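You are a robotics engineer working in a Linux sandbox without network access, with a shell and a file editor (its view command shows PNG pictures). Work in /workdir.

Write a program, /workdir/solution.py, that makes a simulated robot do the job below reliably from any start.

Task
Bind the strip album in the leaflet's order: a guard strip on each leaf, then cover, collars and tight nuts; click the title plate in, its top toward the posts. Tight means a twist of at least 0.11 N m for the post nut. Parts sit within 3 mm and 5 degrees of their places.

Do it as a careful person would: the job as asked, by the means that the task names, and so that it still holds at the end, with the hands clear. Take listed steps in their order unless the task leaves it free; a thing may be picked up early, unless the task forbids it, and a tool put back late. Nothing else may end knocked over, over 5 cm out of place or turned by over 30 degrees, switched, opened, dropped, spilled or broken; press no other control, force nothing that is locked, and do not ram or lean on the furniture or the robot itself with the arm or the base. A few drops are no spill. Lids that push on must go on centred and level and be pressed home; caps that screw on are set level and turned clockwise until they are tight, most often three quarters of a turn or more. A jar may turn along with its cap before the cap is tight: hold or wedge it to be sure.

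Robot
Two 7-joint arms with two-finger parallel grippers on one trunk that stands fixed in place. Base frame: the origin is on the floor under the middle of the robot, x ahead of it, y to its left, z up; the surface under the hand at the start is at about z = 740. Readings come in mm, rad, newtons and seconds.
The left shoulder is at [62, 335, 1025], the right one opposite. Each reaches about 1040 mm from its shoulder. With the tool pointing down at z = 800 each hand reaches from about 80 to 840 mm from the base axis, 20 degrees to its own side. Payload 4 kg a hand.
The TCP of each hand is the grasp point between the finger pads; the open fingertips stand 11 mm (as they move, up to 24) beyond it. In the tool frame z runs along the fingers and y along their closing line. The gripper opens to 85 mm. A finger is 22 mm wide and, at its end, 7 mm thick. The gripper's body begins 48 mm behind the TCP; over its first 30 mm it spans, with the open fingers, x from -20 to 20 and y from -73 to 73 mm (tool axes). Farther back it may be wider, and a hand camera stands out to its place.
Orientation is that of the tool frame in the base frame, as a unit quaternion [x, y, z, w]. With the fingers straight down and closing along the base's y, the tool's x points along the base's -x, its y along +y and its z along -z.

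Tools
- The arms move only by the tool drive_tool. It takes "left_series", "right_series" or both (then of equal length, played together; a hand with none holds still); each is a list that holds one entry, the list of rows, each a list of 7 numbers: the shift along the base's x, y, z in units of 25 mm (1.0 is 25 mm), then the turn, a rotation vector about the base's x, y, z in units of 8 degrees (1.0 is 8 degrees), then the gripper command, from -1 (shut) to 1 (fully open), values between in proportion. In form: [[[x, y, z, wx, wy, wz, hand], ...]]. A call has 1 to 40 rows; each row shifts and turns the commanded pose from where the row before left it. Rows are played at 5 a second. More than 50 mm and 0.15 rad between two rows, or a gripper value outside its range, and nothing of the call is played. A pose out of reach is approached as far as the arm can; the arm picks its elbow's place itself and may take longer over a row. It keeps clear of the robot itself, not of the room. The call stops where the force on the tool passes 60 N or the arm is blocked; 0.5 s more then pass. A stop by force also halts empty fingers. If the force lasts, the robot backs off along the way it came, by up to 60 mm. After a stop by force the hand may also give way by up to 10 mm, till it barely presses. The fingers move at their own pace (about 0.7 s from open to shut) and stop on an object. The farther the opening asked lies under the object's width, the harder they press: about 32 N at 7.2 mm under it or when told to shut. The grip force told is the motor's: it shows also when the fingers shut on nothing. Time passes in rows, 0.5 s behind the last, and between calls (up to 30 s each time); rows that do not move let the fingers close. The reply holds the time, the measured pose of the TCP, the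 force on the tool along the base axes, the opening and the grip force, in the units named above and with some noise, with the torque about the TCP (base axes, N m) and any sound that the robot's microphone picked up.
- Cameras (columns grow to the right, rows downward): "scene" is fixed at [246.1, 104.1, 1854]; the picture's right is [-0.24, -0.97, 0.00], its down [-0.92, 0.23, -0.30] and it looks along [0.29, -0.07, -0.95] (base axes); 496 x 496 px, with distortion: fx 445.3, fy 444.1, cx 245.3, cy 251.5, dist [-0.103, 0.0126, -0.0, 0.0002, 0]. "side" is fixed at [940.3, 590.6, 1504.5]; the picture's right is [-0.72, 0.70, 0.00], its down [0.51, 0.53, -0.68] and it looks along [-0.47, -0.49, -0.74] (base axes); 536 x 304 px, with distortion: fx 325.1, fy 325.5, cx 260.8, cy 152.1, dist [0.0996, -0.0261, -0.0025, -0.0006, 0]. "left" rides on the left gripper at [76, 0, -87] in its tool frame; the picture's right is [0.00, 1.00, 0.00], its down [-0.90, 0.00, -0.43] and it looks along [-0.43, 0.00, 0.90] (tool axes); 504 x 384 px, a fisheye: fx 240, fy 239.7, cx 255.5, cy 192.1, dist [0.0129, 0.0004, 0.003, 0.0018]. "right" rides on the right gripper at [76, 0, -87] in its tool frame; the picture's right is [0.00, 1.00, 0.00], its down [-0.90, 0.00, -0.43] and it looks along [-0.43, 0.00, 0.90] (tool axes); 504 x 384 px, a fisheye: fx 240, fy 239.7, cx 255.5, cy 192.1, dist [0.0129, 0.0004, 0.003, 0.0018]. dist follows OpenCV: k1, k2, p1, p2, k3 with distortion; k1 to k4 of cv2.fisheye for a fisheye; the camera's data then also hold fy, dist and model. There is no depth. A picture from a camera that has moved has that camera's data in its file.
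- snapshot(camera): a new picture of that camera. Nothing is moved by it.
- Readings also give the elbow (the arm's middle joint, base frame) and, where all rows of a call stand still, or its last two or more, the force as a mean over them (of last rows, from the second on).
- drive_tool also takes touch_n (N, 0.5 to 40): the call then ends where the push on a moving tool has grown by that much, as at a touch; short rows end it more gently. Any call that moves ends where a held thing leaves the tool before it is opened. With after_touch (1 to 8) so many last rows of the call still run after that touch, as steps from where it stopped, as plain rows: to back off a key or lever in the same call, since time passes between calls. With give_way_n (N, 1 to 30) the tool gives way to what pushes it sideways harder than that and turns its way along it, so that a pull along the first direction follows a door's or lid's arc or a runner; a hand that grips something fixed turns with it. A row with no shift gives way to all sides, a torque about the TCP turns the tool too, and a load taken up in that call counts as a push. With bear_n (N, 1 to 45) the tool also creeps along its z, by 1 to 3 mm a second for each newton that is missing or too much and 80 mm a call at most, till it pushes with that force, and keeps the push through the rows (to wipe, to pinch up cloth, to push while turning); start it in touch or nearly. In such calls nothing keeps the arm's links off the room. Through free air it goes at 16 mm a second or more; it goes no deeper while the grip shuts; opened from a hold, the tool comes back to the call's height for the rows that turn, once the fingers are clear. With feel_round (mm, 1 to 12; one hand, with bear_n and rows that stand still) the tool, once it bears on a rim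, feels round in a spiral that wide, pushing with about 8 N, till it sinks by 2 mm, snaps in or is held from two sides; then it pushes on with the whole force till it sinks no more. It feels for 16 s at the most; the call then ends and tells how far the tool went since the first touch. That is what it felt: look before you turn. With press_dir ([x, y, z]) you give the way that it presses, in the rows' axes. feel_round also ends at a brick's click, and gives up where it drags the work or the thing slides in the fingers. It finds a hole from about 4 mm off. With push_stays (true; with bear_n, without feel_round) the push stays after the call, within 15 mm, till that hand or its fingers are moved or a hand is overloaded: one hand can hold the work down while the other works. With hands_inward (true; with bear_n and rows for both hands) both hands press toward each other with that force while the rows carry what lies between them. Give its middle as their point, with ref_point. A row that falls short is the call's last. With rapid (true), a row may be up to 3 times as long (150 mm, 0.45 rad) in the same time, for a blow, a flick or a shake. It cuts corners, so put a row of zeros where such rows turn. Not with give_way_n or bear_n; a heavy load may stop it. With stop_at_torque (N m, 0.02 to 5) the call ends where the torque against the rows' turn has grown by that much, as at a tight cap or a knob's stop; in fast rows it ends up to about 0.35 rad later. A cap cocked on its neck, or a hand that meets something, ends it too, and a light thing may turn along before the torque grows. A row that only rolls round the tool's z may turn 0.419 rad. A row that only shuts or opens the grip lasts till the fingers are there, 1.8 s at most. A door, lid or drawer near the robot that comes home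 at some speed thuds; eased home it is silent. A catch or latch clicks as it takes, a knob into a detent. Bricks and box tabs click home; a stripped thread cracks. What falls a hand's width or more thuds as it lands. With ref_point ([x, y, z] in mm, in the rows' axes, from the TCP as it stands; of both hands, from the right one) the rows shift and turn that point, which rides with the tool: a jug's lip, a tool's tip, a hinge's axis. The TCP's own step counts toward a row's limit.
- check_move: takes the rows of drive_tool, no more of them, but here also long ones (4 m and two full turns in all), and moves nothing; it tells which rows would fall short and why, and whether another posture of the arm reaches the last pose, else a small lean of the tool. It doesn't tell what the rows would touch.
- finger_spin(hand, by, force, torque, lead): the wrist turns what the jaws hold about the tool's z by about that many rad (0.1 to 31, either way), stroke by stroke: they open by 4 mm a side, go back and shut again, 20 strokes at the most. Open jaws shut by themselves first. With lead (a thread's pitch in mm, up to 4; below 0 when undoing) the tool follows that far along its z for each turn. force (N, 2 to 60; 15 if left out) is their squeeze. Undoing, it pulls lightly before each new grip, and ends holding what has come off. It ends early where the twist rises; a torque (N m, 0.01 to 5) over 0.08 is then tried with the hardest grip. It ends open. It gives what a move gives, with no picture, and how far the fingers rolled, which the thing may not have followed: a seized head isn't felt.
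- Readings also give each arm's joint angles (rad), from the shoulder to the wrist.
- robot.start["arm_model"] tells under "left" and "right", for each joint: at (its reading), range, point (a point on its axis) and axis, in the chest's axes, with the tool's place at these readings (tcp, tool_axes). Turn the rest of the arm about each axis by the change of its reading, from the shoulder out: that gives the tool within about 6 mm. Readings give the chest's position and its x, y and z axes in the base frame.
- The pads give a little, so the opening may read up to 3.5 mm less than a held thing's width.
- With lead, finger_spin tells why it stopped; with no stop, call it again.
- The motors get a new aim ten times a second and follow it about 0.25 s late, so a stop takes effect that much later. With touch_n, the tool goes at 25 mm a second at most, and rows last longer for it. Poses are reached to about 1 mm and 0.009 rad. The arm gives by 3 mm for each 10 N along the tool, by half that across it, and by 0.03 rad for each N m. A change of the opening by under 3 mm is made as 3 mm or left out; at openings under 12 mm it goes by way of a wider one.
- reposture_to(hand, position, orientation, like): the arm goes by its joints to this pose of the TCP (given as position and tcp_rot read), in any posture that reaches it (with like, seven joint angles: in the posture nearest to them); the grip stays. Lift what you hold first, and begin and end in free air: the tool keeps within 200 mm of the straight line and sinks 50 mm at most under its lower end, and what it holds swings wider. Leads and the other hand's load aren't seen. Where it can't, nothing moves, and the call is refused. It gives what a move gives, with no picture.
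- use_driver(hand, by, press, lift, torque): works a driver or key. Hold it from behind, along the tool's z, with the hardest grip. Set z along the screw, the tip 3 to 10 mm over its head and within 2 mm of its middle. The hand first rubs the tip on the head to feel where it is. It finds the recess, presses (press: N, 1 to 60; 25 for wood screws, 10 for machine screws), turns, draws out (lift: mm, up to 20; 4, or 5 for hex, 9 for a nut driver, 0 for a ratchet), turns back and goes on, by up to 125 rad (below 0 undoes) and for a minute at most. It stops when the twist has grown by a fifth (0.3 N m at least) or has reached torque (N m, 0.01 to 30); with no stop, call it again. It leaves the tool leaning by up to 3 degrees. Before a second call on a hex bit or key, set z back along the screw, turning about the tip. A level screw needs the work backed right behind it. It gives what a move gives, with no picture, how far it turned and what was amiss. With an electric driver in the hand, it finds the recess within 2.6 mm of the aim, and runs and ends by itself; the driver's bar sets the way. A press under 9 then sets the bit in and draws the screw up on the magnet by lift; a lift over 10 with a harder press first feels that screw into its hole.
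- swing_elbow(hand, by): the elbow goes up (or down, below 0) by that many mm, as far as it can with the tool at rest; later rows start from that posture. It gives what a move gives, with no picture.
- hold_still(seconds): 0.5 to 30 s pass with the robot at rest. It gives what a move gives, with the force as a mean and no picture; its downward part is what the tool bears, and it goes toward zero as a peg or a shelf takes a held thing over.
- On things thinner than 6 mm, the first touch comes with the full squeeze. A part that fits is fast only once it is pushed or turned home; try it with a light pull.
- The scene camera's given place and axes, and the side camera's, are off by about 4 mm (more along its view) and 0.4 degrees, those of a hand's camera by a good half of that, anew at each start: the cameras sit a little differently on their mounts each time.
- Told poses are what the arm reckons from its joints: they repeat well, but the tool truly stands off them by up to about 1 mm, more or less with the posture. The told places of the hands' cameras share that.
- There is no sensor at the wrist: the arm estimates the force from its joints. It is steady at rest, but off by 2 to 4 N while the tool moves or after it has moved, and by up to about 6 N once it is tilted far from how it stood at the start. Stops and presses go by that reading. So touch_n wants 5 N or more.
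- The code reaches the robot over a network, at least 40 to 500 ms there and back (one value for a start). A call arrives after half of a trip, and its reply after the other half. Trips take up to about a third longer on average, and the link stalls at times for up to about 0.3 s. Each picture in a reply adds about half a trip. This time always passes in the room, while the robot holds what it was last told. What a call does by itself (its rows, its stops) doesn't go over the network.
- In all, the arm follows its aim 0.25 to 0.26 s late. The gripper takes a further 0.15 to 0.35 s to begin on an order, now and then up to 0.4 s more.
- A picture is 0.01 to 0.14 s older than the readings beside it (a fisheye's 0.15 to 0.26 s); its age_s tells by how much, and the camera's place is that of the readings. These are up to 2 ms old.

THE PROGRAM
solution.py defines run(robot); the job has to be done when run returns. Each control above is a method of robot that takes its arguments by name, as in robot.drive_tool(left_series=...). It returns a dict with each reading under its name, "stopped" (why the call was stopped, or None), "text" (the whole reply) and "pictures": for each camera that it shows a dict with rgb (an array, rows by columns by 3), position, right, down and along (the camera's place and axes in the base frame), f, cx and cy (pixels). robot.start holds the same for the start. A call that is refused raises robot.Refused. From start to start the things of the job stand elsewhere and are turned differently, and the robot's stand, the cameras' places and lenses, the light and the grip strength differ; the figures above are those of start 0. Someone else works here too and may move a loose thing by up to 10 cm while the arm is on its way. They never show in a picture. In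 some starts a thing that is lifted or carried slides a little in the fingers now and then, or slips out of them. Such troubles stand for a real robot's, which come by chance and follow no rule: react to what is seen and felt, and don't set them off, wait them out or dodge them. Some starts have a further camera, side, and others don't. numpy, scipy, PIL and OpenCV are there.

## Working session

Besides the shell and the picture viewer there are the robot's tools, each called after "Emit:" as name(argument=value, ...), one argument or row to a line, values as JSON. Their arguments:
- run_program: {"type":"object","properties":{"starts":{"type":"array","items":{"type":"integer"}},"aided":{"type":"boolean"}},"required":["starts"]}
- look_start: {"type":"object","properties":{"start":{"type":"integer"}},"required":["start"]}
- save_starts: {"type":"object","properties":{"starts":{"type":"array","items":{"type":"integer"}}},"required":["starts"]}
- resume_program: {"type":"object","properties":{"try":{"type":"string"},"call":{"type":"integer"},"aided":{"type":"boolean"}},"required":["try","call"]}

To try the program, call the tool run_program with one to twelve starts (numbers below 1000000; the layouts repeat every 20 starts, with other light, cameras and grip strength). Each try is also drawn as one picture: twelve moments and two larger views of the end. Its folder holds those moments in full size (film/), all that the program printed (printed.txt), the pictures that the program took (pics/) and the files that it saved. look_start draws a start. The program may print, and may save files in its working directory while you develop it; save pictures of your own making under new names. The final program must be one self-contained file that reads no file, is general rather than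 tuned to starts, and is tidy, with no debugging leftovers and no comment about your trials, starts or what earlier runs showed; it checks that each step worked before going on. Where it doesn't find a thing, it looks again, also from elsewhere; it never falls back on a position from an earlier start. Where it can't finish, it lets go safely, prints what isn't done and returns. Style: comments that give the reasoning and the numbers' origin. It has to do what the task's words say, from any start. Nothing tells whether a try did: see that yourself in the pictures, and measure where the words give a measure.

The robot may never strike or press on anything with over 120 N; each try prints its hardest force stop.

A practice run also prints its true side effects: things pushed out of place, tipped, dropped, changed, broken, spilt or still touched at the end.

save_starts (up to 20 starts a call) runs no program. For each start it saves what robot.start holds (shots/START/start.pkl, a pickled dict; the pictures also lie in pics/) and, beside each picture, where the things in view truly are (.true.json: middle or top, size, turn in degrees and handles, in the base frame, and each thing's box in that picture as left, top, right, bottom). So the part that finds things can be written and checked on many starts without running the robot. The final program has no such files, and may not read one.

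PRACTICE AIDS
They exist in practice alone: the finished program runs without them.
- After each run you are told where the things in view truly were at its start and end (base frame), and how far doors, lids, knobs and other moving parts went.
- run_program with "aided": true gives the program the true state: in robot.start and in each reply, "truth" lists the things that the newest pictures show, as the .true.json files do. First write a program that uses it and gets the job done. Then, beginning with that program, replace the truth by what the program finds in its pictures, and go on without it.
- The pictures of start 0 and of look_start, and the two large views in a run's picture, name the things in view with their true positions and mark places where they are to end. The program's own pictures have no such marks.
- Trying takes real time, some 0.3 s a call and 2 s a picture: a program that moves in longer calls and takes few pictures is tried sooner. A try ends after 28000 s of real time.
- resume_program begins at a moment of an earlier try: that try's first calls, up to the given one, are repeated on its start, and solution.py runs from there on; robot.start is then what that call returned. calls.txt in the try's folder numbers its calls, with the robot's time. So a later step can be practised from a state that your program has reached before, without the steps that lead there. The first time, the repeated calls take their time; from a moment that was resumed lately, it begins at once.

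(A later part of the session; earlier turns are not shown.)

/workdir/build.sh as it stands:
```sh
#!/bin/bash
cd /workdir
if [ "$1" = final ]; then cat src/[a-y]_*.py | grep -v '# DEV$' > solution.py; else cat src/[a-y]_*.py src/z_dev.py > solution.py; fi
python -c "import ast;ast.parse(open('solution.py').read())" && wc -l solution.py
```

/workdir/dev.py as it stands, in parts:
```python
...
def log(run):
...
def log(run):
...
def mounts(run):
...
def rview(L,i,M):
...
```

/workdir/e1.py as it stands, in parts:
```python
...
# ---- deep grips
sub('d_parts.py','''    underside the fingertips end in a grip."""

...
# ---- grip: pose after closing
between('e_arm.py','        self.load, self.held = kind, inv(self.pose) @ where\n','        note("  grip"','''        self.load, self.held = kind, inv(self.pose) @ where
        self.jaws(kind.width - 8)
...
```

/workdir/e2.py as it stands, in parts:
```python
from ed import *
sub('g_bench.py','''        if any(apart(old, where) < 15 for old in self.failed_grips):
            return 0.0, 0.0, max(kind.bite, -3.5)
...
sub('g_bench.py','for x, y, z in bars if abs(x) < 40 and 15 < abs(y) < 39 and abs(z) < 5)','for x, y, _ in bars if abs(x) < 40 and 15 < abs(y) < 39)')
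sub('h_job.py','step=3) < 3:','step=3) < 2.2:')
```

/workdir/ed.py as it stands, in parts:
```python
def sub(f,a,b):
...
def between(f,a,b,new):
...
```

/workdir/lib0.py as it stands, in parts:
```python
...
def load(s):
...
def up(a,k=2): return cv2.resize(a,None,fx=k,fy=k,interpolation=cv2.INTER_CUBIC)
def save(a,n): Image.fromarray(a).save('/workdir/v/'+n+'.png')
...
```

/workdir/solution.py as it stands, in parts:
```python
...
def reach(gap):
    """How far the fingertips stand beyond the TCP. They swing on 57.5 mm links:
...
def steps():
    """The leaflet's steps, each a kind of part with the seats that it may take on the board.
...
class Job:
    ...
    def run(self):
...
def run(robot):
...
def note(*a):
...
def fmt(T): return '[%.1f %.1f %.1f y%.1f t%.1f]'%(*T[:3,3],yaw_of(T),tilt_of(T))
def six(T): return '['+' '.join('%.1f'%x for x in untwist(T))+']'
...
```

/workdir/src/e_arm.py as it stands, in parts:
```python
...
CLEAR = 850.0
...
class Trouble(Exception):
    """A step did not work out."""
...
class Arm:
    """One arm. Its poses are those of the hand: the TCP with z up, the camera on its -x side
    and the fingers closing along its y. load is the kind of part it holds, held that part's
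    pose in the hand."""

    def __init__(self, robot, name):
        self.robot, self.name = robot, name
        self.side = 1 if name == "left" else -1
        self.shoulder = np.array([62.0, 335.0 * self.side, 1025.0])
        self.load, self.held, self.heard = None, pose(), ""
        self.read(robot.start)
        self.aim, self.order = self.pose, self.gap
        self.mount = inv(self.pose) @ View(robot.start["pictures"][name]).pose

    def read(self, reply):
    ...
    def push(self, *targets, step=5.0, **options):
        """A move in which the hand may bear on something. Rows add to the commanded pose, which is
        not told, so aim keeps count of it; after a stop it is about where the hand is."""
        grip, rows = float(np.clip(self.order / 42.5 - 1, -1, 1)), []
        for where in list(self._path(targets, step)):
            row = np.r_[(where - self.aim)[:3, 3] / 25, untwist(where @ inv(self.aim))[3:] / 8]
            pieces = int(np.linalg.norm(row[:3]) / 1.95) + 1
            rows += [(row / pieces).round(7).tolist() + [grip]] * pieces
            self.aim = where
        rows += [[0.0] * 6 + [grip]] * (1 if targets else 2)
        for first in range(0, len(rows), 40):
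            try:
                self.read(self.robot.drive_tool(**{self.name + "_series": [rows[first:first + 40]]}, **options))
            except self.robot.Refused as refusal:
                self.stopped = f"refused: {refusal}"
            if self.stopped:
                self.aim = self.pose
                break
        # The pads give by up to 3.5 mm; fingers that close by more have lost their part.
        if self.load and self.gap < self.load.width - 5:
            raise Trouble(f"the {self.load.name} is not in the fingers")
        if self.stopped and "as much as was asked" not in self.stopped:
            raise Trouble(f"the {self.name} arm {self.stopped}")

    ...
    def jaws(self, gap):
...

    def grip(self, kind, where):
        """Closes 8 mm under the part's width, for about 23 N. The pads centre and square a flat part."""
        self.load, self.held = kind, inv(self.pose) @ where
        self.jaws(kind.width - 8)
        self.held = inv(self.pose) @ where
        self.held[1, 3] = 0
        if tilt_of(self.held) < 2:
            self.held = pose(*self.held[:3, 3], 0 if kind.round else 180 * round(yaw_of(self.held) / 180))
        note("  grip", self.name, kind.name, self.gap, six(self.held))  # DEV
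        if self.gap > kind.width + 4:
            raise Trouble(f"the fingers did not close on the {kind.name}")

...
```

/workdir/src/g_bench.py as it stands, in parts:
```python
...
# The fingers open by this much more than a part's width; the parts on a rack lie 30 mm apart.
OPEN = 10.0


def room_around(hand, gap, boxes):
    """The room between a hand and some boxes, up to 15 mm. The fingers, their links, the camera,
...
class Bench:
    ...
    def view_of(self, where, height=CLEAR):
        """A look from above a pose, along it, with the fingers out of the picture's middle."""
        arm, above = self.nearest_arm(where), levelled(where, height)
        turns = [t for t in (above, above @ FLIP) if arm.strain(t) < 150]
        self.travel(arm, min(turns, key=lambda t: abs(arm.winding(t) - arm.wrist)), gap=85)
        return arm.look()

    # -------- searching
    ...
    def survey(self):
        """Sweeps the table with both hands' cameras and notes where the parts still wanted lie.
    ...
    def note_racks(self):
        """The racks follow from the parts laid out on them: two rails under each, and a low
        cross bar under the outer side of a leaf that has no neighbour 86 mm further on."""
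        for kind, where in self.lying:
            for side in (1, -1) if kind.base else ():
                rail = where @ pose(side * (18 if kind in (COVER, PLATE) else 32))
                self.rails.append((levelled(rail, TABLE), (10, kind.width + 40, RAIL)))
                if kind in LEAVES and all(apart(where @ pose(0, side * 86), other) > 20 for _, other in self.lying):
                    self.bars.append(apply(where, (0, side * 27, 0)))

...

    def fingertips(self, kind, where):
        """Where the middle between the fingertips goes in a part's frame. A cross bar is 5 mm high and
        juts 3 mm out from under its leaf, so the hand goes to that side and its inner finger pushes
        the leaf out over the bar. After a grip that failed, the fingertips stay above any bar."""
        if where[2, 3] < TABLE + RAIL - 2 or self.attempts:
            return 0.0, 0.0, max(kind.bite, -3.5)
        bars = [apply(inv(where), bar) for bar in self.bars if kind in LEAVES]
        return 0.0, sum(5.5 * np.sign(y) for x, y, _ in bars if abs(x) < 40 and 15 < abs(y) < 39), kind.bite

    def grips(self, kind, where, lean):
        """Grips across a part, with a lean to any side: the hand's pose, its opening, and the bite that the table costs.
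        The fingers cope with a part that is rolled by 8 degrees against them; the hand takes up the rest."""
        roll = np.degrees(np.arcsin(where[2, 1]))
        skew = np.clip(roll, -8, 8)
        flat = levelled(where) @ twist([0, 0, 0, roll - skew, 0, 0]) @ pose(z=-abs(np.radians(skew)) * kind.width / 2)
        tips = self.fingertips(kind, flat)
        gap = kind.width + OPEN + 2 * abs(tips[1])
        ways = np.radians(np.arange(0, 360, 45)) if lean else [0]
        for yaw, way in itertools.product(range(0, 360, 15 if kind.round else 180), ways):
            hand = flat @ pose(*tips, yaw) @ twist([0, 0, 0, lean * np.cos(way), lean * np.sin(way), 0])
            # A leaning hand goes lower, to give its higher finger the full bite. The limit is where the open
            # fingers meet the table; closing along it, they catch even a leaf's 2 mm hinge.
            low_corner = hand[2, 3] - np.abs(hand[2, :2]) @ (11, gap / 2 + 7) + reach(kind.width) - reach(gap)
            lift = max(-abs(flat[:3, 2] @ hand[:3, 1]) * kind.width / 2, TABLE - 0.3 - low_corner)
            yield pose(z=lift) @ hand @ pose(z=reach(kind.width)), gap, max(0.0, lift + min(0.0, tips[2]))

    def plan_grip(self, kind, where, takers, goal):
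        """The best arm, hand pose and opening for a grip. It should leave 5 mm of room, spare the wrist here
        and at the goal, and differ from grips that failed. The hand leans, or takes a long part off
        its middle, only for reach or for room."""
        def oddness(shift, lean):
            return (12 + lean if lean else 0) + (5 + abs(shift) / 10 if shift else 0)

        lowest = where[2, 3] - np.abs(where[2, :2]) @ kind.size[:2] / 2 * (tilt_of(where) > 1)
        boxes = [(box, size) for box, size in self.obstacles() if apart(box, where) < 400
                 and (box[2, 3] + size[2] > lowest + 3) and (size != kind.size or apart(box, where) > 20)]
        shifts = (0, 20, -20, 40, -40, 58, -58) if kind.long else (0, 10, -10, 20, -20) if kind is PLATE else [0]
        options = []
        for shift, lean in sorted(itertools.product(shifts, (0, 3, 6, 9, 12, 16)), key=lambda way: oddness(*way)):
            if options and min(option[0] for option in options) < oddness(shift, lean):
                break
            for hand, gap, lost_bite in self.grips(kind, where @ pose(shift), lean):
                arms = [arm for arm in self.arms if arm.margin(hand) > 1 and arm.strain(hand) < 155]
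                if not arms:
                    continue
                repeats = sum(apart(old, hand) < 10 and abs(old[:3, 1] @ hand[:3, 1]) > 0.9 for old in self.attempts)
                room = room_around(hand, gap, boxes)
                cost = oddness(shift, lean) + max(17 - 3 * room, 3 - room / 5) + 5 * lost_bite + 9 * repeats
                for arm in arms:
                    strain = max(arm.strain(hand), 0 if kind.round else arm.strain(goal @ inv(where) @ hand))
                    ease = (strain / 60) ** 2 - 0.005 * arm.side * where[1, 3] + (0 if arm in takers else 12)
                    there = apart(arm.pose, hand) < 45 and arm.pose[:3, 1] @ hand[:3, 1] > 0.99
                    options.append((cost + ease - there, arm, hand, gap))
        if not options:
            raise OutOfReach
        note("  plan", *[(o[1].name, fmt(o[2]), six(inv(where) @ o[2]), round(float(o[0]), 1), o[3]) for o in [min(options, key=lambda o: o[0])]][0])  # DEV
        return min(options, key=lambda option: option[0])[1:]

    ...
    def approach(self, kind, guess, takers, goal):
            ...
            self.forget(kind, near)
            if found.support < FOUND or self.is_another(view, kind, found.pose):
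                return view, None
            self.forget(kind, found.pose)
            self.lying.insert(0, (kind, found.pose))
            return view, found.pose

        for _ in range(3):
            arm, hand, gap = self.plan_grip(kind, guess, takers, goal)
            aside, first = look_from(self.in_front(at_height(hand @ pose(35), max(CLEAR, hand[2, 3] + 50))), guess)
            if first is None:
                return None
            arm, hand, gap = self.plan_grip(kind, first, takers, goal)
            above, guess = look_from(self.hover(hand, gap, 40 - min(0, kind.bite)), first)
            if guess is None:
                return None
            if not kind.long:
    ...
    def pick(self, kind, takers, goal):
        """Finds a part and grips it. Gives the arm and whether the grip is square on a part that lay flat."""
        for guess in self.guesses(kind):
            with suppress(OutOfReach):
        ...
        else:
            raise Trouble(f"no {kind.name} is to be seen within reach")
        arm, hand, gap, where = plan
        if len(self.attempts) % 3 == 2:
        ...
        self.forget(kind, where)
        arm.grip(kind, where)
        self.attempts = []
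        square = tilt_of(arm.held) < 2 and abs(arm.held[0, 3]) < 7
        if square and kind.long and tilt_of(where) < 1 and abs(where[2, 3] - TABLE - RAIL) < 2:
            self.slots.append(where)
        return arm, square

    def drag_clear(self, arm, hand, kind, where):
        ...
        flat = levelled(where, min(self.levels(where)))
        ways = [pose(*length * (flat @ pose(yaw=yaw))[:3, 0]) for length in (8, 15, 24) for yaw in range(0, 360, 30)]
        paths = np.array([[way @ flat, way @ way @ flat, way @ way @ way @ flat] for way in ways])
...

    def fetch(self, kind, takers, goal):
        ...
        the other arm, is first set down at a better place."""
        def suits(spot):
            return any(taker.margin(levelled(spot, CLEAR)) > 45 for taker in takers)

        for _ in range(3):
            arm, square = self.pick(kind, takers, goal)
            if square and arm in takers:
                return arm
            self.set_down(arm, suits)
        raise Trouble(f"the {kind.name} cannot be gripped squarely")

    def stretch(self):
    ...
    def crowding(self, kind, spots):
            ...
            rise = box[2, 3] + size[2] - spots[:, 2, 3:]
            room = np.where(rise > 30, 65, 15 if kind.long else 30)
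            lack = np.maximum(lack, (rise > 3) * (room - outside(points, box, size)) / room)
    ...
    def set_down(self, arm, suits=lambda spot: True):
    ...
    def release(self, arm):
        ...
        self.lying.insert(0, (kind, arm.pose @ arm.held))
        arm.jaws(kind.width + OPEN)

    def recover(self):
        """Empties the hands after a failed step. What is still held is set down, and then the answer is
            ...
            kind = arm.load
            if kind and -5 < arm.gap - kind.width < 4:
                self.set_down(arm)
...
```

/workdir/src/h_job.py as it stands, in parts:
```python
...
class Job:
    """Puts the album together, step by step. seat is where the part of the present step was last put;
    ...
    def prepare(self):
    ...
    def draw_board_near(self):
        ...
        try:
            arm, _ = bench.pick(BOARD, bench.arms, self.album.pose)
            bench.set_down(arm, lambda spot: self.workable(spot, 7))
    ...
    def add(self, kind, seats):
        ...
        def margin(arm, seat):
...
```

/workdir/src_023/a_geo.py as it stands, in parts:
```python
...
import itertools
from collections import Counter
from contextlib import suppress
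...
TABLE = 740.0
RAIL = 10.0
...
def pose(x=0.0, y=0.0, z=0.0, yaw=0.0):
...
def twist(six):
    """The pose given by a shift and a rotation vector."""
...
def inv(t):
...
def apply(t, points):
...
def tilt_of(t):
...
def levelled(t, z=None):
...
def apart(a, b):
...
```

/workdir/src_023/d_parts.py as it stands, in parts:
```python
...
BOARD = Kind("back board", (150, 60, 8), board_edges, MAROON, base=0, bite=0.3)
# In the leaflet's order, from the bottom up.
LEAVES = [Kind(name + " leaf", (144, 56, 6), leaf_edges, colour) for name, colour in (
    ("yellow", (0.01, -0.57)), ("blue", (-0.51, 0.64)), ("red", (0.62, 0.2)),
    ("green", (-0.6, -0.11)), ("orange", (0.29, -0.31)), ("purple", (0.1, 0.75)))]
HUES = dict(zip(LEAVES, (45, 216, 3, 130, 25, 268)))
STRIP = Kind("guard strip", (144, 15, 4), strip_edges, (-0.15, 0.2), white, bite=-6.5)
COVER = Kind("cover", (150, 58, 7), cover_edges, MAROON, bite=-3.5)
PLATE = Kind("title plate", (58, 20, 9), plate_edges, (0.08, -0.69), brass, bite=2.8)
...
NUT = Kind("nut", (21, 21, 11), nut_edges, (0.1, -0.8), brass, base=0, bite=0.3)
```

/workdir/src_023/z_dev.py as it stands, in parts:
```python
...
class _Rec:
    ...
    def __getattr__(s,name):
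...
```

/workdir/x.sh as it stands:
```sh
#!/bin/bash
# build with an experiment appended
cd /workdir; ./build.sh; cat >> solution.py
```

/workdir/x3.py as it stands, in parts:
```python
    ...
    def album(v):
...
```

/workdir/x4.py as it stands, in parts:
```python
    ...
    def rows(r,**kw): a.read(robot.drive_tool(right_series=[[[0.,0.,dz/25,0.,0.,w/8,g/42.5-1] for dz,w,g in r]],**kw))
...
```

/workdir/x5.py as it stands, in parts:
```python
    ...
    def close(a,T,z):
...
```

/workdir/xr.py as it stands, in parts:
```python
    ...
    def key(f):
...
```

```bash
cd /workdir && for f in runs/0[012]*/dev.txt; do awk -v f=$f '/ == /{k=$4" "$5} /agree/{z=$6; a=$0} /grip |TROUBLE/{ if (z>0 && z<746 && k ~ /leaf|strip|cover/) print f,k,"|",a,"|",$0; z=0}' $f; done | cut -c1-200; python lg.py 028_start172 6 9 | cut -c1-170;  python lg.py 028_start172 48 50 | cut -c1-170; python - <<'E'
from dev import *
L=log('028_start172'); M=mounts('028_start172')
v=rview(L,5,M); im=v.rgb.astype(np.uint8)
save(np.hstack([up(im[190:330,120:250],4),up(im[190:330,270:400],4)]),'a')
E
```

```text
runs/014_start6/dev.txt cover 1 | 303 593s   agree [497.6 52.7 739.9 y79.3 t0.0] 0.3 | 306 598s   grip right cover 58.0 [-0.1 0.0 -19.6 0.0 0.0 180.0]
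runs/021_start172/dev.txt yellow leaf | 62 187s   agree [602.3 -28.2 739.9 y-72.9 t0.0] 0.3 | 65 192s TROUBLE the yellow leaf is not in the fingers
runs/021_start172/dev.txt yellow leaf | 70 200s   agree [598.9 -30.2 739.7 y-72.5 t0.0] 0.4 | 73 205s TROUBLE the yellow leaf is not in the fingers
runs/021_start172/dev.txt yellow leaf | 78 212s   agree [592.0 -34.0 739.7 y-72.7 t0.0] 0.2 | 81 218s TROUBLE the yellow leaf is not in the fingers
runs/021_start172/dev.txt yellow leaf | 86 225s   agree [587.5 -36.6 739.7 y-72.8 t0.0] 0.3 | 89 230s TROUBLE the yellow leaf is not in the fingers
runs/021_start172/dev.txt yellow leaf | 94 237s   agree [581.4 -39.8 739.7 y-72.3 t0.0] 0.5 | 97 243s TROUBLE the yellow leaf is not in the fingers
runs/021_start172/dev.txt yellow leaf | 102 250s   agree [575.5 -43.2 739.8 y-72.3 t0.0] 0.4 | 105 255s TROUBLE the yellow leaf is not in the fingers
runs/021_start172/dev.txt yellow leaf | 110 262s   agree [571.9 -45.0 739.8 y-70.0 t0.0] 0.2 | 113 268s TROUBLE the yellow leaf is not in the fingers
runs/021_start172/dev.txt yellow leaf | 118 275s   agree [566.5 -48.6 739.9 y-70.2 t0.0] 0.7 | 121 280s TROUBLE the yellow leaf is not in the fingers
runs/021_start172/dev.txt yellow leaf | 126 288s   agree [561.2 -52.6 739.8 y-70.4 t0.0] 0.6 | 129 293s TROUBLE the yellow leaf is not in the fingers
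runs/021_start172/dev.txt yellow leaf | 134 300s   agree [558.1 -55.2 739.8 y-68.8 t0.0] 0.6 | 137 306s TROUBLE the yellow leaf is not in the fingers
runs/023_start6/dev.txt yellow leaf | 61 153s   agree [577.5 -55.2 745.9 y-11.3 t14.1] 0.2 | 63 158s TROUBLE something is in the way of the yellow leaf
runs/024_start6/dev.txt yellow leaf | 64 188s   agree [546.0 -65.5 744.0 y-13.9 t8.4] 0.1 | 66 191s TROUBLE something is in the way of the yellow leaf
runs/024_start6/dev.txt yellow leaf | 70 196s   agree [545.9 -65.5 743.9 y-13.9 t8.4] 0.1 | 72 199s TROUBLE something is in the way of the yellow leaf
runs/024_start6/dev.txt yellow leaf | 76 204s   agree [546.2 -65.4 743.7 y-14.0 t8.3] 0.3 | 87 223s TROUBLE the yellow leaf had to be drawn clear first
runs/024_start6/dev.txt yellow leaf | 92 230s   agree [491.6 -47.0 740.1 y-32.4 t0.0] 0.4 | 95 236s TROUBLE the yellow leaf is not in the fingers
runs/024_start6/dev.txt yellow leaf | 100 242s   agree [495.2 -42.8 740.0 y-32.3 t0.0] 0.1 | 103 247s TROUBLE the yellow leaf is not in the fingers
runs/024_start6/dev.txt yellow leaf | 108 254s   agree [498.3 -38.6 740.2 y-32.9 t0.0] 0.3 | 119 272s TROUBLE the yellow leaf had to be drawn clear first
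runs/028_start172/dev.txt yellow leaf | 5 180s   agree [583.5 -40.9 740.0 y-73.4 t0.0] 0.2 | 8 186s TROUBLE the yellow leaf is not in the fingers
runs/028_start172/dev.txt yellow leaf | 13 192s   agree [590.7 -38.5 740.0 y-73.2 t0.0] 0.2 | 16 198s TROUBLE the yellow leaf is not in the fingers
runs/028_start172/dev.txt yellow leaf | 21 204s   agree [597.7 -36.0 739.9 y-73.3 t0.0] 0.8 | 32 223s TROUBLE the yellow leaf had to be drawn clear first
runs/028_start172/dev.txt yellow leaf | 37 230s   agree [589.8 -45.3 739.8 y-66.8 t0.0] 0.6 | 40 235s TROUBLE the yellow leaf is not in the fingers
runs/028_start172/dev.txt yellow leaf | 46 250s   agree [595.3 -42.1 739.4 y-67.6 t0.0] 0.8 | 49 257s TROUBLE the yellow leaf is not in the fingers
runs/028_start172/dev.txt yellow leaf | 54 264s   agree [600.0 -41.1 739.4 y-68.1 t0.0] 0.8 | 65 284s TROUBLE the yellow leaf had to be drawn clear first
runs/028_start172/dev.txt yellow leaf | 70 291s   agree [588.4 -32.2 739.8 y-68.2 t0.0] 0.2 | 73 297s TROUBLE the yellow leaf is not in the fingers
runs/028_start172/dev.txt yellow leaf | 78 303s   agree [592.9 -31.8 739.4 y-68.4 t0.0] 0.5 | 81 308s TROUBLE the yellow leaf is not in the fingers
runs/028_start172/dev.txt yellow leaf | 86 317s   agree [598.2 -31.6 739.9 y-69.4 t0.0] 0.3 | 97 337s TROUBLE the yellow leaf had to be drawn clear first
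runs/028_start172/dev.txt yellow leaf | 102 343s   agree [598.0 -52.0 739.3 y-69.4 t0.0] 0.3 | 104 347s TROUBLE something is in the way of the yellow leaf
runs/028_start172/dev.txt yellow leaf | 108 352s   agree [598.4 -52.3 739.9 y-69.4 t0.0] 0.5 | 112 359s TROUBLE the yellow leaf is not in the fingers
6 r drive_ 2 [0.0, -0.1, -21.9, 0.0, -0.1, 0.0] g66 [583.5 -41.1 783.9 y-73.5 t0.3] [-0.9, 3.2, -1.5] 0.04 gap 66.8 0.1    
7 r drive_ 8 [0.0, 0.1, -26.6, 0.0, -0.1, 0.0] g66 [584.2 -40.8 757.1 y-73.5 t0.3] [-0.4, 4.2, 3.5] 0.24 gap 66.8 0.3    
8 r drive_ 2 [0.0, 0.0, 0.0, 0.0, 0.0, 0.0] g48 [586.0 -40.0 762.3 y-73.4 t0.7] [-1.0, 3.8, 6.9] -0.02 gap 48.4 2.0    
9 r drive_ 2 [0.0, 0.0, 0.0, 0.0, 0.0, 0.0] g66 [585.8 -40.2 761.8 y-73.4 t0.8] [-0.5, 3.2, 0.4] 0.05 gap 66.0 0.1    
48 l drive_ 8 [0.2, -0.1, -26.4, -0.1, 0.0, 0.0] g66 [580.1 -5.3 757.7 y112.4 t0.1] [-1.3, 0.3, 2.5] 0.12 gap 66.3 0.0    
49 l drive_ 2 [0.0, 0.0, 0.0, 0.0, 0.0, 0.0] g48 [581.7 -6.2 762.6 y112.4 t0.5] [-2.0, -0.2, 6.1] -0.02 gap 48.9 0.8    
50 l drive_ 2 [0.0, 0.0, 0.0, 0.0, 0.0, 0.0] g66 [581.8 -5.9 762.9 y112.4 t0.6] [-1.6, 0.1, 0.2] -0.03 gap 66.3 0.0    
```

View /workdir/v/a.png

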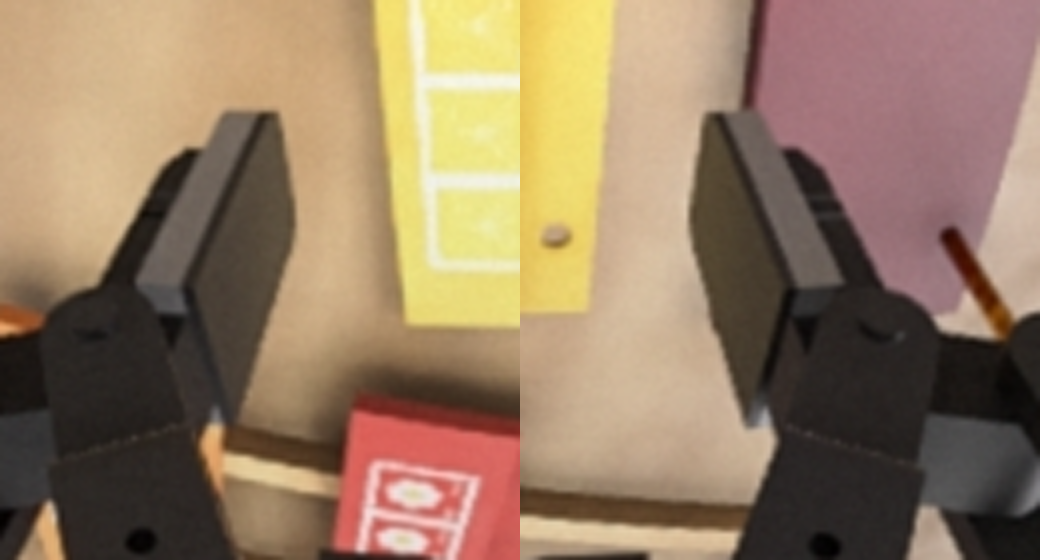

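```bash
cd /workdir && cat > e4.py <<'E'
from ed import *
between('g_bench.py','    def fingertips','    def plan_grip','''    def fingertips(self, kind, where):
        """Where the middle between the fingertips goes in a part's frame, the width they hold, and their opening.
        They cannot catch a leaf's 2 mm hinge unless they reach below it, so off its rack a leaf is taken by
        its body, with one fingertip on the hinge. A rack's cross bar juts 3 mm out from under its leaf; the
        hand goes to that side, and its inner finger pushes the leaf out over the bar."""
        if abs(where[2, 3] - TABLE - RAIL) < 2 and tilt_of(where) < 1 and not self.attempts:
            bars = [apply(inv(where), bar) for bar in self.bars if kind in LEAVES]
            aside = sum(5.5 * np.sign(y) for x, y, _ in bars if abs(x) < 40 and 15 < abs(y) < 39)
            return (0, aside, kind.bite), kind.width, kind.width + OPEN + 2 * abs(aside)
        if kind in LEAVES:
            return (0, (BODY - kind.width) / 2, 0), BODY, BODY + OPEN
        return (0, 0, max(kind.bite, -2.5)), kind.width, kind.width + OPEN

    def grips(self, kind, where, lean):
        """Grips across a part with a lean to any side, each with the bite that the table costs it.
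        The fingers cope with a part that is rolled by 8 degrees against them; the hand takes up the rest."""
        roll = np.degrees(np.arcsin(where[2, 1]))
        skew = np.clip(roll, -8, 8)
        flat = levelled(where) @ twist([0, 0, 0, roll - skew, 0, 0]) @ pose(z=-abs(np.radians(skew)) * kind.width / 2)
        tips, width, gap = self.fingertips(kind, where)
        ways = np.radians(np.arange(0, 360, 45)) if lean else [0]
        for yaw, way in itertools.product(range(0, 360, 15 if kind.round else 180), ways):
            hand = flat @ pose(*tips, yaw) @ twist([0, 0, 0, lean * np.cos(way), lean * np.sin(way), 0])
            # A leaning hand goes lower, to give its higher finger the full bite, till the open fingers meet the table.
            low_corner = hand[2, 3] - np.abs(hand[2, :2]) @ (11, gap / 2 + 7) + reach(width) - reach(gap)
            lift = max(-abs(flat[:3, 2] @ hand[:3, 1]) * width / 2, TABLE - 0.3 - low_corner)
            yield Grip(pose(z=lift) @ hand @ pose(z=reach(width)), width, gap), max(0.0, lift + min(0.0, tips[2]))

''')
sub('g_bench.py','''OPEN = 10.0
''','''OPEN = 10.0
# A grip: the hand's pose, the width between the pads, and the opening before they close.
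Grip = namedtuple("Grip", "hand width gap")
''')
sub('a_geo.py','import Counter','import Counter, namedtuple')
sub('g_bench.py','"""The best arm, hand pose and opening for a grip. It should','"""The best arm and grip. It should')
sub('g_bench.py','''            for hand, gap, lost_bite in self.grips(kind, where @ pose(shift), lean):
''','''            for grip, lost_bite in self.grips(kind, where @ pose(shift), lean):
                hand = grip.hand
''')
sub('g_bench.py','room = room_around(hand, gap, boxes)\n','room = room_around(hand, grip.gap, boxes)\n')
sub('g_bench.py','options.append((cost + ease - there, arm, hand, gap))','options.append((cost + ease - there, arm, grip))')
sub('g_bench.py','fmt(o[2]), six(inv(where) @ o[2]), round(float(o[0]), 1), o[3])','fmt(o[2].hand), six(inv(where) @ o[2].hand), round(float(o[0]), 1), o[2].gap)')
sub('g_bench.py','arm, hand, gap = self.plan_grip(kind, guess','arm, (hand, _, gap) = self.plan_grip(kind, guess')
sub('g_bench.py','arm, hand, gap = self.plan_grip(kind, first','arm, (hand, _, gap) = self.plan_grip(kind, first')
sub('g_bench.py','arm, hand, gap, where = plan','arm, (hand, width, gap), where = plan')
sub('g_bench.py','arm.grip(kind, where)','arm.grip(kind, where, width)')
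sub('g_bench.py','arm.jaws(kind.width + OPEN)','arm.jaws(arm.width + OPEN)')
sub('g_bench.py','-5 < arm.gap - kind.width < 4','-5 < arm.gap - arm.width < 4')
sub('g_bench.py','for length in (8, 15, 24)','for length in (14, 21, 28)')
sub('e_arm.py','''pose in the hand."""''','''pose in the hand, and width its width between the pads."""''')
sub('e_arm.py','''self.load, self.held, self.heard = None, pose(), ""''','''self.load, self.held, self.width, self.heard = None, pose(), 0.0, ""''')
sub('e_arm.py','self.gap < self.load.width - 5','self.gap < self.width - 5')
between('e_arm.py','    def grip(self','        if tilt_of(self.held) < 2','''    def grip(self, kind, where, width):
        """Closes 8 mm under the width, for about 23 N. The pads centre and square a flat part."""
        self.load, self.held, self.width = kind, inv(self.pose) @ where, width
        self.jaws(width - 8)
        self.held = inv(self.pose) @ where
        self.held[1, 3] = self.held[1, 1] * (kind.width - width) / 2
''')
sub('e_arm.py','if self.gap > kind.width + 4:','if self.gap > width + 4:')
sub('d_parts.py','''HUES = dict''','''BODY = 38.5
HUES = dict''')
sub('d_parts.py',"# In the leaflet's order, from the bottom up.","# In the leaflet's order, from the bottom up. BODY is the width of a leaf without its hinge.")
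E
python e4.py && ./x.sh < xr.py && cat >> solution.py <<'E'
_e=experiment
def experiment(job):
    try: _e(job)
    except _End: pass
    b=job.bench; job.todo=list(steps())[1:2]
    arm,_=b.pick(STRIP,b.arms,job.album.pose); b.slots=[]; b.set_down(arm); job.run(); note('DONE'); raise _End
LAST=90
E
```

```text
1795 solution.py
```

Emit:
resume_program(
  try="021_start172",
  call=56,
  aided=true,
)

```text
start 172: the program ran to its end; ended at 354 s after 90 calls; force stops 0; side effects: sa guard1 is still touched; picture: runs/030_start172/film.png
truly, at the start (base frame, mm): album back board middle [697.0, -25.0, 773.0], turned -72.0 degrees; yellow album leaf middle [690.0, -203.0, 753.0], turned -86.0 degrees; guard strip middle [554.0, 379.0, 752.0], turned -104.0 degrees; blue album leaf middle [543.0, 165.0, 753.0], turned -90.0 degrees; guard strip middle [598.0, 368.0, 752.0], turned -104.0 degrees; red album leaf middle [603.0, -209.0, 753.0], turned -86.0 degrees; guard strip middle [641.0, 357.0, 752.0], turned -104.0 degrees; green album leaf middle [717.0, 165.0, 753.0], turned -90.0 degrees; guard strip middle [685.0, 346.0, 752.0], turned -104.0 degrees; orange album leaf middle [516.0, -214.0, 753.0], turned -86.0 degrees; guard strip middle [729.0, 335.0, 752.0], turned -104.0 degrees; purple album leaf middle [630.0, 165.0, 753.0], turned -90.0 degrees; guard strip middle [772.0, 325.0, 752.0], turned -104.0 degrees; album cover middle [788.0, -379.0, 753.0], turned -81.0 degrees; post collar middle [783.0, 164.0, 743.0], turned -177.0 degrees; post collar middle [467.0, 61.0, 743.0], turned -139.0 degrees
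truly, at the end (base frame, mm): album back board middle [663.0, -18.0, 773.0], turned -72.0 degrees; yellow album leaf middle [663.0, -18.0, 751.0], turned -72.0 degrees; guard strip middle [554.0, 379.0, 752.0], turned -104.0 degrees; blue album leaf middle [543.0, 165.0, 753.0], turned -90.0 degrees; guard strip middle [512.0, 406.0, 818.0], turned -107.0 degrees; red album leaf middle [603.0, -209.0, 753.0], turned -86.0 degrees; guard strip middle [641.0, 357.0, 752.0], turned -104.0 degrees; green album leaf middle [717.0, 165.0, 753.0], turned -90.0 degrees; guard strip middle [685.0, 346.0, 752.0], turned -104.0 degrees; orange album leaf middle [516.0, -214.0, 753.0], turned -86.0 degrees; guard strip middle [729.0, 335.0, 752.0], turned -104.0 degrees; purple album leaf middle [630.0, 165.0, 753.0], turned -90.0 degrees; guard strip middle [772.0, 325.0, 752.0], turned -104.0 degrees; album cover middle [788.0, -379.0, 753.0], turned -81.0 degrees; post collar middle [783.0, 164.0, 743.0], turned -177.0 degrees; post collar middle [467.0, 61.0, 743.0], turned -139.0 degrees
Once more: the guard strip cannot be gripped squarely.
```

```bash
cd /workdir && for d in $(ls runs | tail -1); do echo $d; grep -v "measure\|track\|mount" runs/$d/dev.txt | cut -c1-130 | head -70; done
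```

```text
030_start172
0 0s /workdir/st_021_start172_56.pkl
0 0s == yellow leaf 0
0 0s   plan right [574.0 -44.9 840.5 y-72.3 t0.0] [0.0 -8.7 22.8 -0.1 0.1 0.0] 0.5 48.5
3 177s   plan right [576.9 -42.8 762.9 y-73.1 t0.0] [-0.0 -8.8 22.9 0.0 0.0 -0.0] 0.6 48.5
5 180s   agree [585.6 -40.5 739.8 y-73.2 t0.0] 0.3
5 180s   plan right [577.2 -43.0 762.6 y-73.2 t0.0] [0.0 -8.8 22.9 0.0 0.0 0.0] 0.6 48.5
7 184s   feel right [0.5 0.1 0.2 -0.0 -0.2 0.2] False
8 186s   grip right yellow leaf 38.5 [-0.5 8.7 -24.7 0.0 0.0 0.0]
10 188s   load [0.2 0.4 0.7 -0.5 0.4 0.0] 0.94 38.5
12 190s   load [-0.2 0.0 0.3 -0.4 0.0 0.0] 0.95 38.5
15 194s   load [-0.1 -0.0 0.3 -0.3 0.1 -0.0] 0.91 38.5
15 194s   entered 61.0
16 199s   wriggle [0.0 0.4 2.0 0.0 0.0 -0.4]
17 203s   feel right [0.3 0.2 1.1 0.0 0.0 -0.4] False
21 209s DONE
21 209s   plan left [595.0 367.5 768.0 y-104.5 t0.0] [0.0 -0.0 18.0 0.0 0.0 180.0] -0.2 25.0
24 218s   plan left [597.6 367.8 767.8 y-104.3 t0.0] [0.0 0.0 18.0 0.0 0.0 180.0] -1.0 25.0
26 221s   agree [597.7 368.3 749.8 y75.7 t0.0] 0.5
26 221s   plan left [597.7 368.3 767.7 y-104.3 t0.0] [0.0 0.0 18.0 0.0 0.0 180.0] -1.0 25.0
28 225s   feel left [-0.2 -0.0 -0.4 -0.2 -0.1 -0.2] False
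29 226s   grip left guard strip 14.8 [0.2 -0.0 -17.7 -0.0 -0.0 -180.0]
29 226s set down guard strip [511.5 406.8 757.7 y-104.5 t0.0]
31 237s   feel left [-0.4 -0.2 6.5 -0.2 -0.1 0.0] True
32 239s == guard strip 0
32 239s   plan left [506.3 387.7 768.4 y-104.5 t0.0] [-20.0 0.1 21.9 -0.2 0.4 180.0] 5.4 25.0
34 241s   plan left [506.3 387.1 763.8 y-105.0 t0.0] [-20.0 0.0 23.9 0.0 0.0 180.0] 5.6 25.0
36 244s   agree [511.5 406.7 739.8 y74.9 t0.0] 0.3
36 244s   plan left [506.3 387.4 763.8 y-105.1 t0.0] [-20.0 0.0 24.0 0.0 0.0 180.0] 5.5 25.0
38 247s   feel left [0.1 0.1 0.1 0.1 0.2 -0.0] False
39 249s   grip left guard strip 14.8 [-20.2 -0.0 -24.4 -0.0 -0.0 -180.0]
39 249s set down guard strip [506.2 387.1 764.4 y-105.2 t0.0]
41 258s   feel left [0.0 0.1 -0.0 -0.0 0.2 0.1] False
42 260s   plan left [506.4 387.4 763.8 y-105.1 t0.0] [-19.9 0.0 23.8 -0.3 -0.0 -180.0] 5.5 25.0
44 262s   plan left [507.1 387.0 763.8 y-105.7 t0.0] [-20.0 0.0 24.0 0.0 0.0 180.0] 5.6 25.0
46 264s   agree [512.3 406.6 739.7 y74.4 t0.0] 0.3
46 264s   plan left [506.9 387.3 763.8 y-105.6 t0.0] [-20.0 0.0 24.1 0.0 0.0 180.0] 5.5 25.0
48 268s   feel left [-0.0 -0.0 0.2 -0.0 0.2 -0.0] False
49 270s   grip left guard strip 15.1 [-19.9 -0.0 -24.4 -0.0 -0.0 -180.0]
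49 270s set down guard strip [506.1 387.4 764.4 y-105.7 t0.0]
51 278s   feel left [0.8 -0.1 0.6 0.1 0.1 0.2] False
52 280s   plan left [505.8 386.7 763.8 y-105.5 t0.0] [-20.0 -0.0 23.2 0.1 -0.1 180.0] 5.7 25.0
54 282s   plan left [506.1 386.5 763.8 y-106.2 t0.0] [-20.0 0.0 23.9 -0.0 -0.0 -180.0] 5.7 25.0
56 284s   agree [511.6 406.3 739.7 y73.8 t0.0] 0.6
56 284s   plan left [506.1 387.0 763.8 y-106.2 t0.0] [-20.0 -0.0 24.1 -0.0 -0.0 -180.0] 5.6 25.0
58 288s   feel left [0.2 -0.0 0.1 0.0 -0.0 0.1] False
59 290s   grip left guard strip 14.8 [-20.0 -0.0 -24.4 0.0 0.0 180.0]
59 290s set down guard strip [505.9 387.4 764.4 y-106.1 t0.0]
61 299s   feel left [0.2 -0.2 1.0 0.0 -0.0 0.0] False
62 300s TROUBLE the guard strip cannot be gripped squarely
62 300s == guard strip 0
62 300s   plan left [505.7 387.2 763.8 y-106.1 t0.0] [-20.0 0.0 22.8 -0.0 -0.0 180.0] 5.6 25.0
64 303s   plan left [505.9 387.3 763.8 y-106.6 t0.0] [-20.0 0.0 23.9 0.0 0.0 180.0] 5.6 25.0
66 305s   agree [511.4 406.1 739.9 y73.5 t0.0] 0.4
66 305s   plan left [505.7 387.0 763.8 y-106.5 t0.0] [-20.0 0.0 23.9 0.0 0.0 180.0] 5.6 25.0
68 309s   feel left [-0.8 -0.0 0.0 -0.0 0.2 -0.1] False
69 311s   grip left guard strip 14.8 [-20.0 -0.0 -24.2 -0.0 -0.0 -180.0]
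69 311s set down guard strip [505.8 387.4 764.2 y-106.6 t0.0]
71 319s   feel left [0.1 0.3 0.3 -0.1 0.1 -0.0] False
72 321s   plan left [506.0 387.3 763.8 y-106.6 t0.0] [-20.0 0.0 23.5 -0.1 -0.1 -180.0] 5.5 25.0
74 323s   plan left [506.3 388.0 763.8 y-107.0 t0.0] [-20.0 0.0 23.9 0.0 0.0 180.0] 5.4 25.0
76 325s   agree [512.3 407.8 739.7 y72.8 t0.0] 0.6
76 325s   plan left [506.3 388.7 763.8 y-107.2 t0.0] [-20.0 0.0 24.1 0.0 0.0 180.0] 5.3 25.0
78 329s   feel left [-0.0 0.3 -0.1 0.0 -0.2 -0.0] False
79 331s   grip left guard strip 14.8 [-19.9 -0.0 -24.6 -0.0 -0.0 -180.0]
79 331s set down guard strip [505.6 387.6 764.6 y-107.2 t0.0]
81 340s   feel left [0.4 0.1 -0.0 0.1 0.3 -0.0] False
82 341s   plan left [505.7 387.3 763.8 y-107.2 t0.0] [-19.9 -0.0 23.8 0.5 -0.2 180.0] 5.6 25.0
84 343s   plan left [505.8 387.1 763.8 y-107.8 t0.0] [-20.0 0.0 24.0 0.0 0.0 180.0] 5.6 25.0
86 346s   agree [511.7 406.5 739.9 y72.3 t0.0] 0.4
86 346s   plan left [505.6 387.4 763.8 y-107.7 t0.0] [-20.0 0.0 23.9 0.0 0.0 180.0] 5.5 25.0
```

```bash
cd /workdir && cat > e4.py <<'E'
from ed import *
sub('g_bench.py','(5 + abs(shift) / 10 if shift else 0)','(7 + abs(shift) / 5 if shift else 0)')
sub('g_bench.py','np.where(rise > 30, 65, 15 if kind.long else 30)','np.where(rise > 30, 65, 24 if kind.long else 30)')
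sub('g_bench.py','''        square = tilt_of(arm.held) < 2 and abs(arm.held[0, 3]) < 7
        if square and kind.long and tilt_of(where) < 1 and abs(where[2, 3] - TABLE - RAIL) < 2:
            self.slots.append(where)
        return arm, square
''','''        return arm
''')
sub('g_bench.py','''        """Finds a part and grips it. Gives the arm and whether the grip is square on a part that lay flat."""''','''        """Finds a part, grips it and gives the arm. After two grips that failed, the part is drawn clear instead."""''')
between('g_bench.py','''        def suits(spot):
            return any(taker''','''        raise Trouble(f"the {kind.name} cannot be gripped''','''        def suits(spot):
            return apart(spot, arm.pose @ arm.held) > 30 and any(taker.margin(levelled(spot, CLEAR)) > 45 for taker in takers)

        for _ in range(3):
            arm = self.pick(kind, takers, goal)
            leeway = 25 if kind.long and arm.margin(levelled(goal @ inv(arm.held), CLEAR)) > 0 else 7
            if arm in takers and tilt_of(arm.held) < 2 and abs(arm.held[0, 3]) < leeway:
                return arm
            self.set_down(arm, suits)
''')
sub('g_bench.py','''        cross bar under the outer side of a leaf that has no neighbour 86 mm further on."""
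        for kind, where in self.lying:
''','''        cross bar under the outer side of a leaf that has no neighbour 86 mm further on."""
        self.slots = [where for kind, where in self.lying if kind.long]
        for kind, where in self.lying:
''')
sub('h_job.py','arm, _ = bench.pick(BOARD','arm = bench.pick(BOARD')
E
python e4.py
cat > xd.py <<'E'

import random as _rd
DROP={'due':False,'step':None,'left':0}
_grip=Arm.grip
def grip(self,kind,where,width):
    _grip(self,kind,where,width)
    if kind is BOARD: return
    if DROP['step']!=len(job.todo):
        DROP['step']=len(job.todo); DROP['left']=int(_rd.random()<(0.45 if kind in LEAVES else 0.4 if kind is STRIP else 1))
    DROP['due']=DROP['left']>0
Arm.grip=grip
def _drive(s,**kw):
    call=_Rec.__getattr__(s,'drive_tool')
    if s.clock>1750: note('OUT OF TIME'); raise _End
    (key,(rows,)),=[(k,v) for k,v in kw.items() if k.endswith('series')]
    arm=[a for a in job.bench.arms if key.startswith(a.name)][0]
    if not (DROP['due'] and arm.load): return call(**kw)
    DROP['due']=False; DROP['left']-=1
    n=len(rows); g=rows[0][6]; k=min(_rd.randint(1,16),n+1); rows=rows+[[0.0]*6+[g]]*6
    rep=dict(call(**{key:[rows[:k]+[r[:6]+[min(1,g+0.45)] for r in rows[k:k+4]]+[[0.0]*6+[min(1,g+0.45)]]+[[0.0]*6+[g]]*3]}))
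    note('DROP',arm.load.name,k,n); rep['stopped']='lost'; return rep
_Rec.drive_tool=_drive
Job.tighten=lambda s:None
def experiment(job):
    _rd.seed(sum(R.start['right_position'])+R.start['pictures']['scene']['f']); b=job.bench
    job.prepare(); low=0
    while job.todo:
        kind,seats=job.todo[0]
        if kind is not NUT: seats=[pose(z=-low)@s for s in seats]
        taken=[seat for other,seat in job.album.parts if other is kind and kind.round]
        for i in range(9):
            try: job.add(kind,[s for s in seats if all(apart(s,t)>1 for t in taken)]); note('OK',kind.name,i) if i else 0; break
            except Trouble as t:
                note('TROUBLE',t)
                if 'to be seen' in str(t) or i==8:
                    note('FAILED',kind.name); b.recover(); job.seat=None; b.wanted[kind]-=1; b.attempts=[]
                    if kind is COVER or 'album' in str(t): return
                    if kind in LEAVES: low+=6; job.todo.pop(0); b.wanted[STRIP]-=1
                    break
        job.todo.pop(0)
        if kind is PLATE: b.survey()
    note('DONE')
E
./x.sh < xd.py
```

```text
1794 solution.py
```

```bash
cd /workdir && python - <<'E'
s=open('xd.py').read()
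s=s.replace("    DROP['due']=DROP['left']>0\n","    DROP['due']=DROP['left']>0; DROP['skip']=_rd.random()<0.25\n")
s=s.replace("    DROP['due']=False; DROP['left']-=1\n","    if DROP['skip']: DROP['skip']=False; return call(**kw)\n    DROP['due']=False; DROP['left']-=1\n")
s=s.replace("k=min(_rd.randint(1,16),n+1)","k=_rd.randint(1,min(n,26))")
open('xd.py','w').write(s)
E
./x.sh < xd.py; cp -r src src_031
```

```text
1794 solution.py
```

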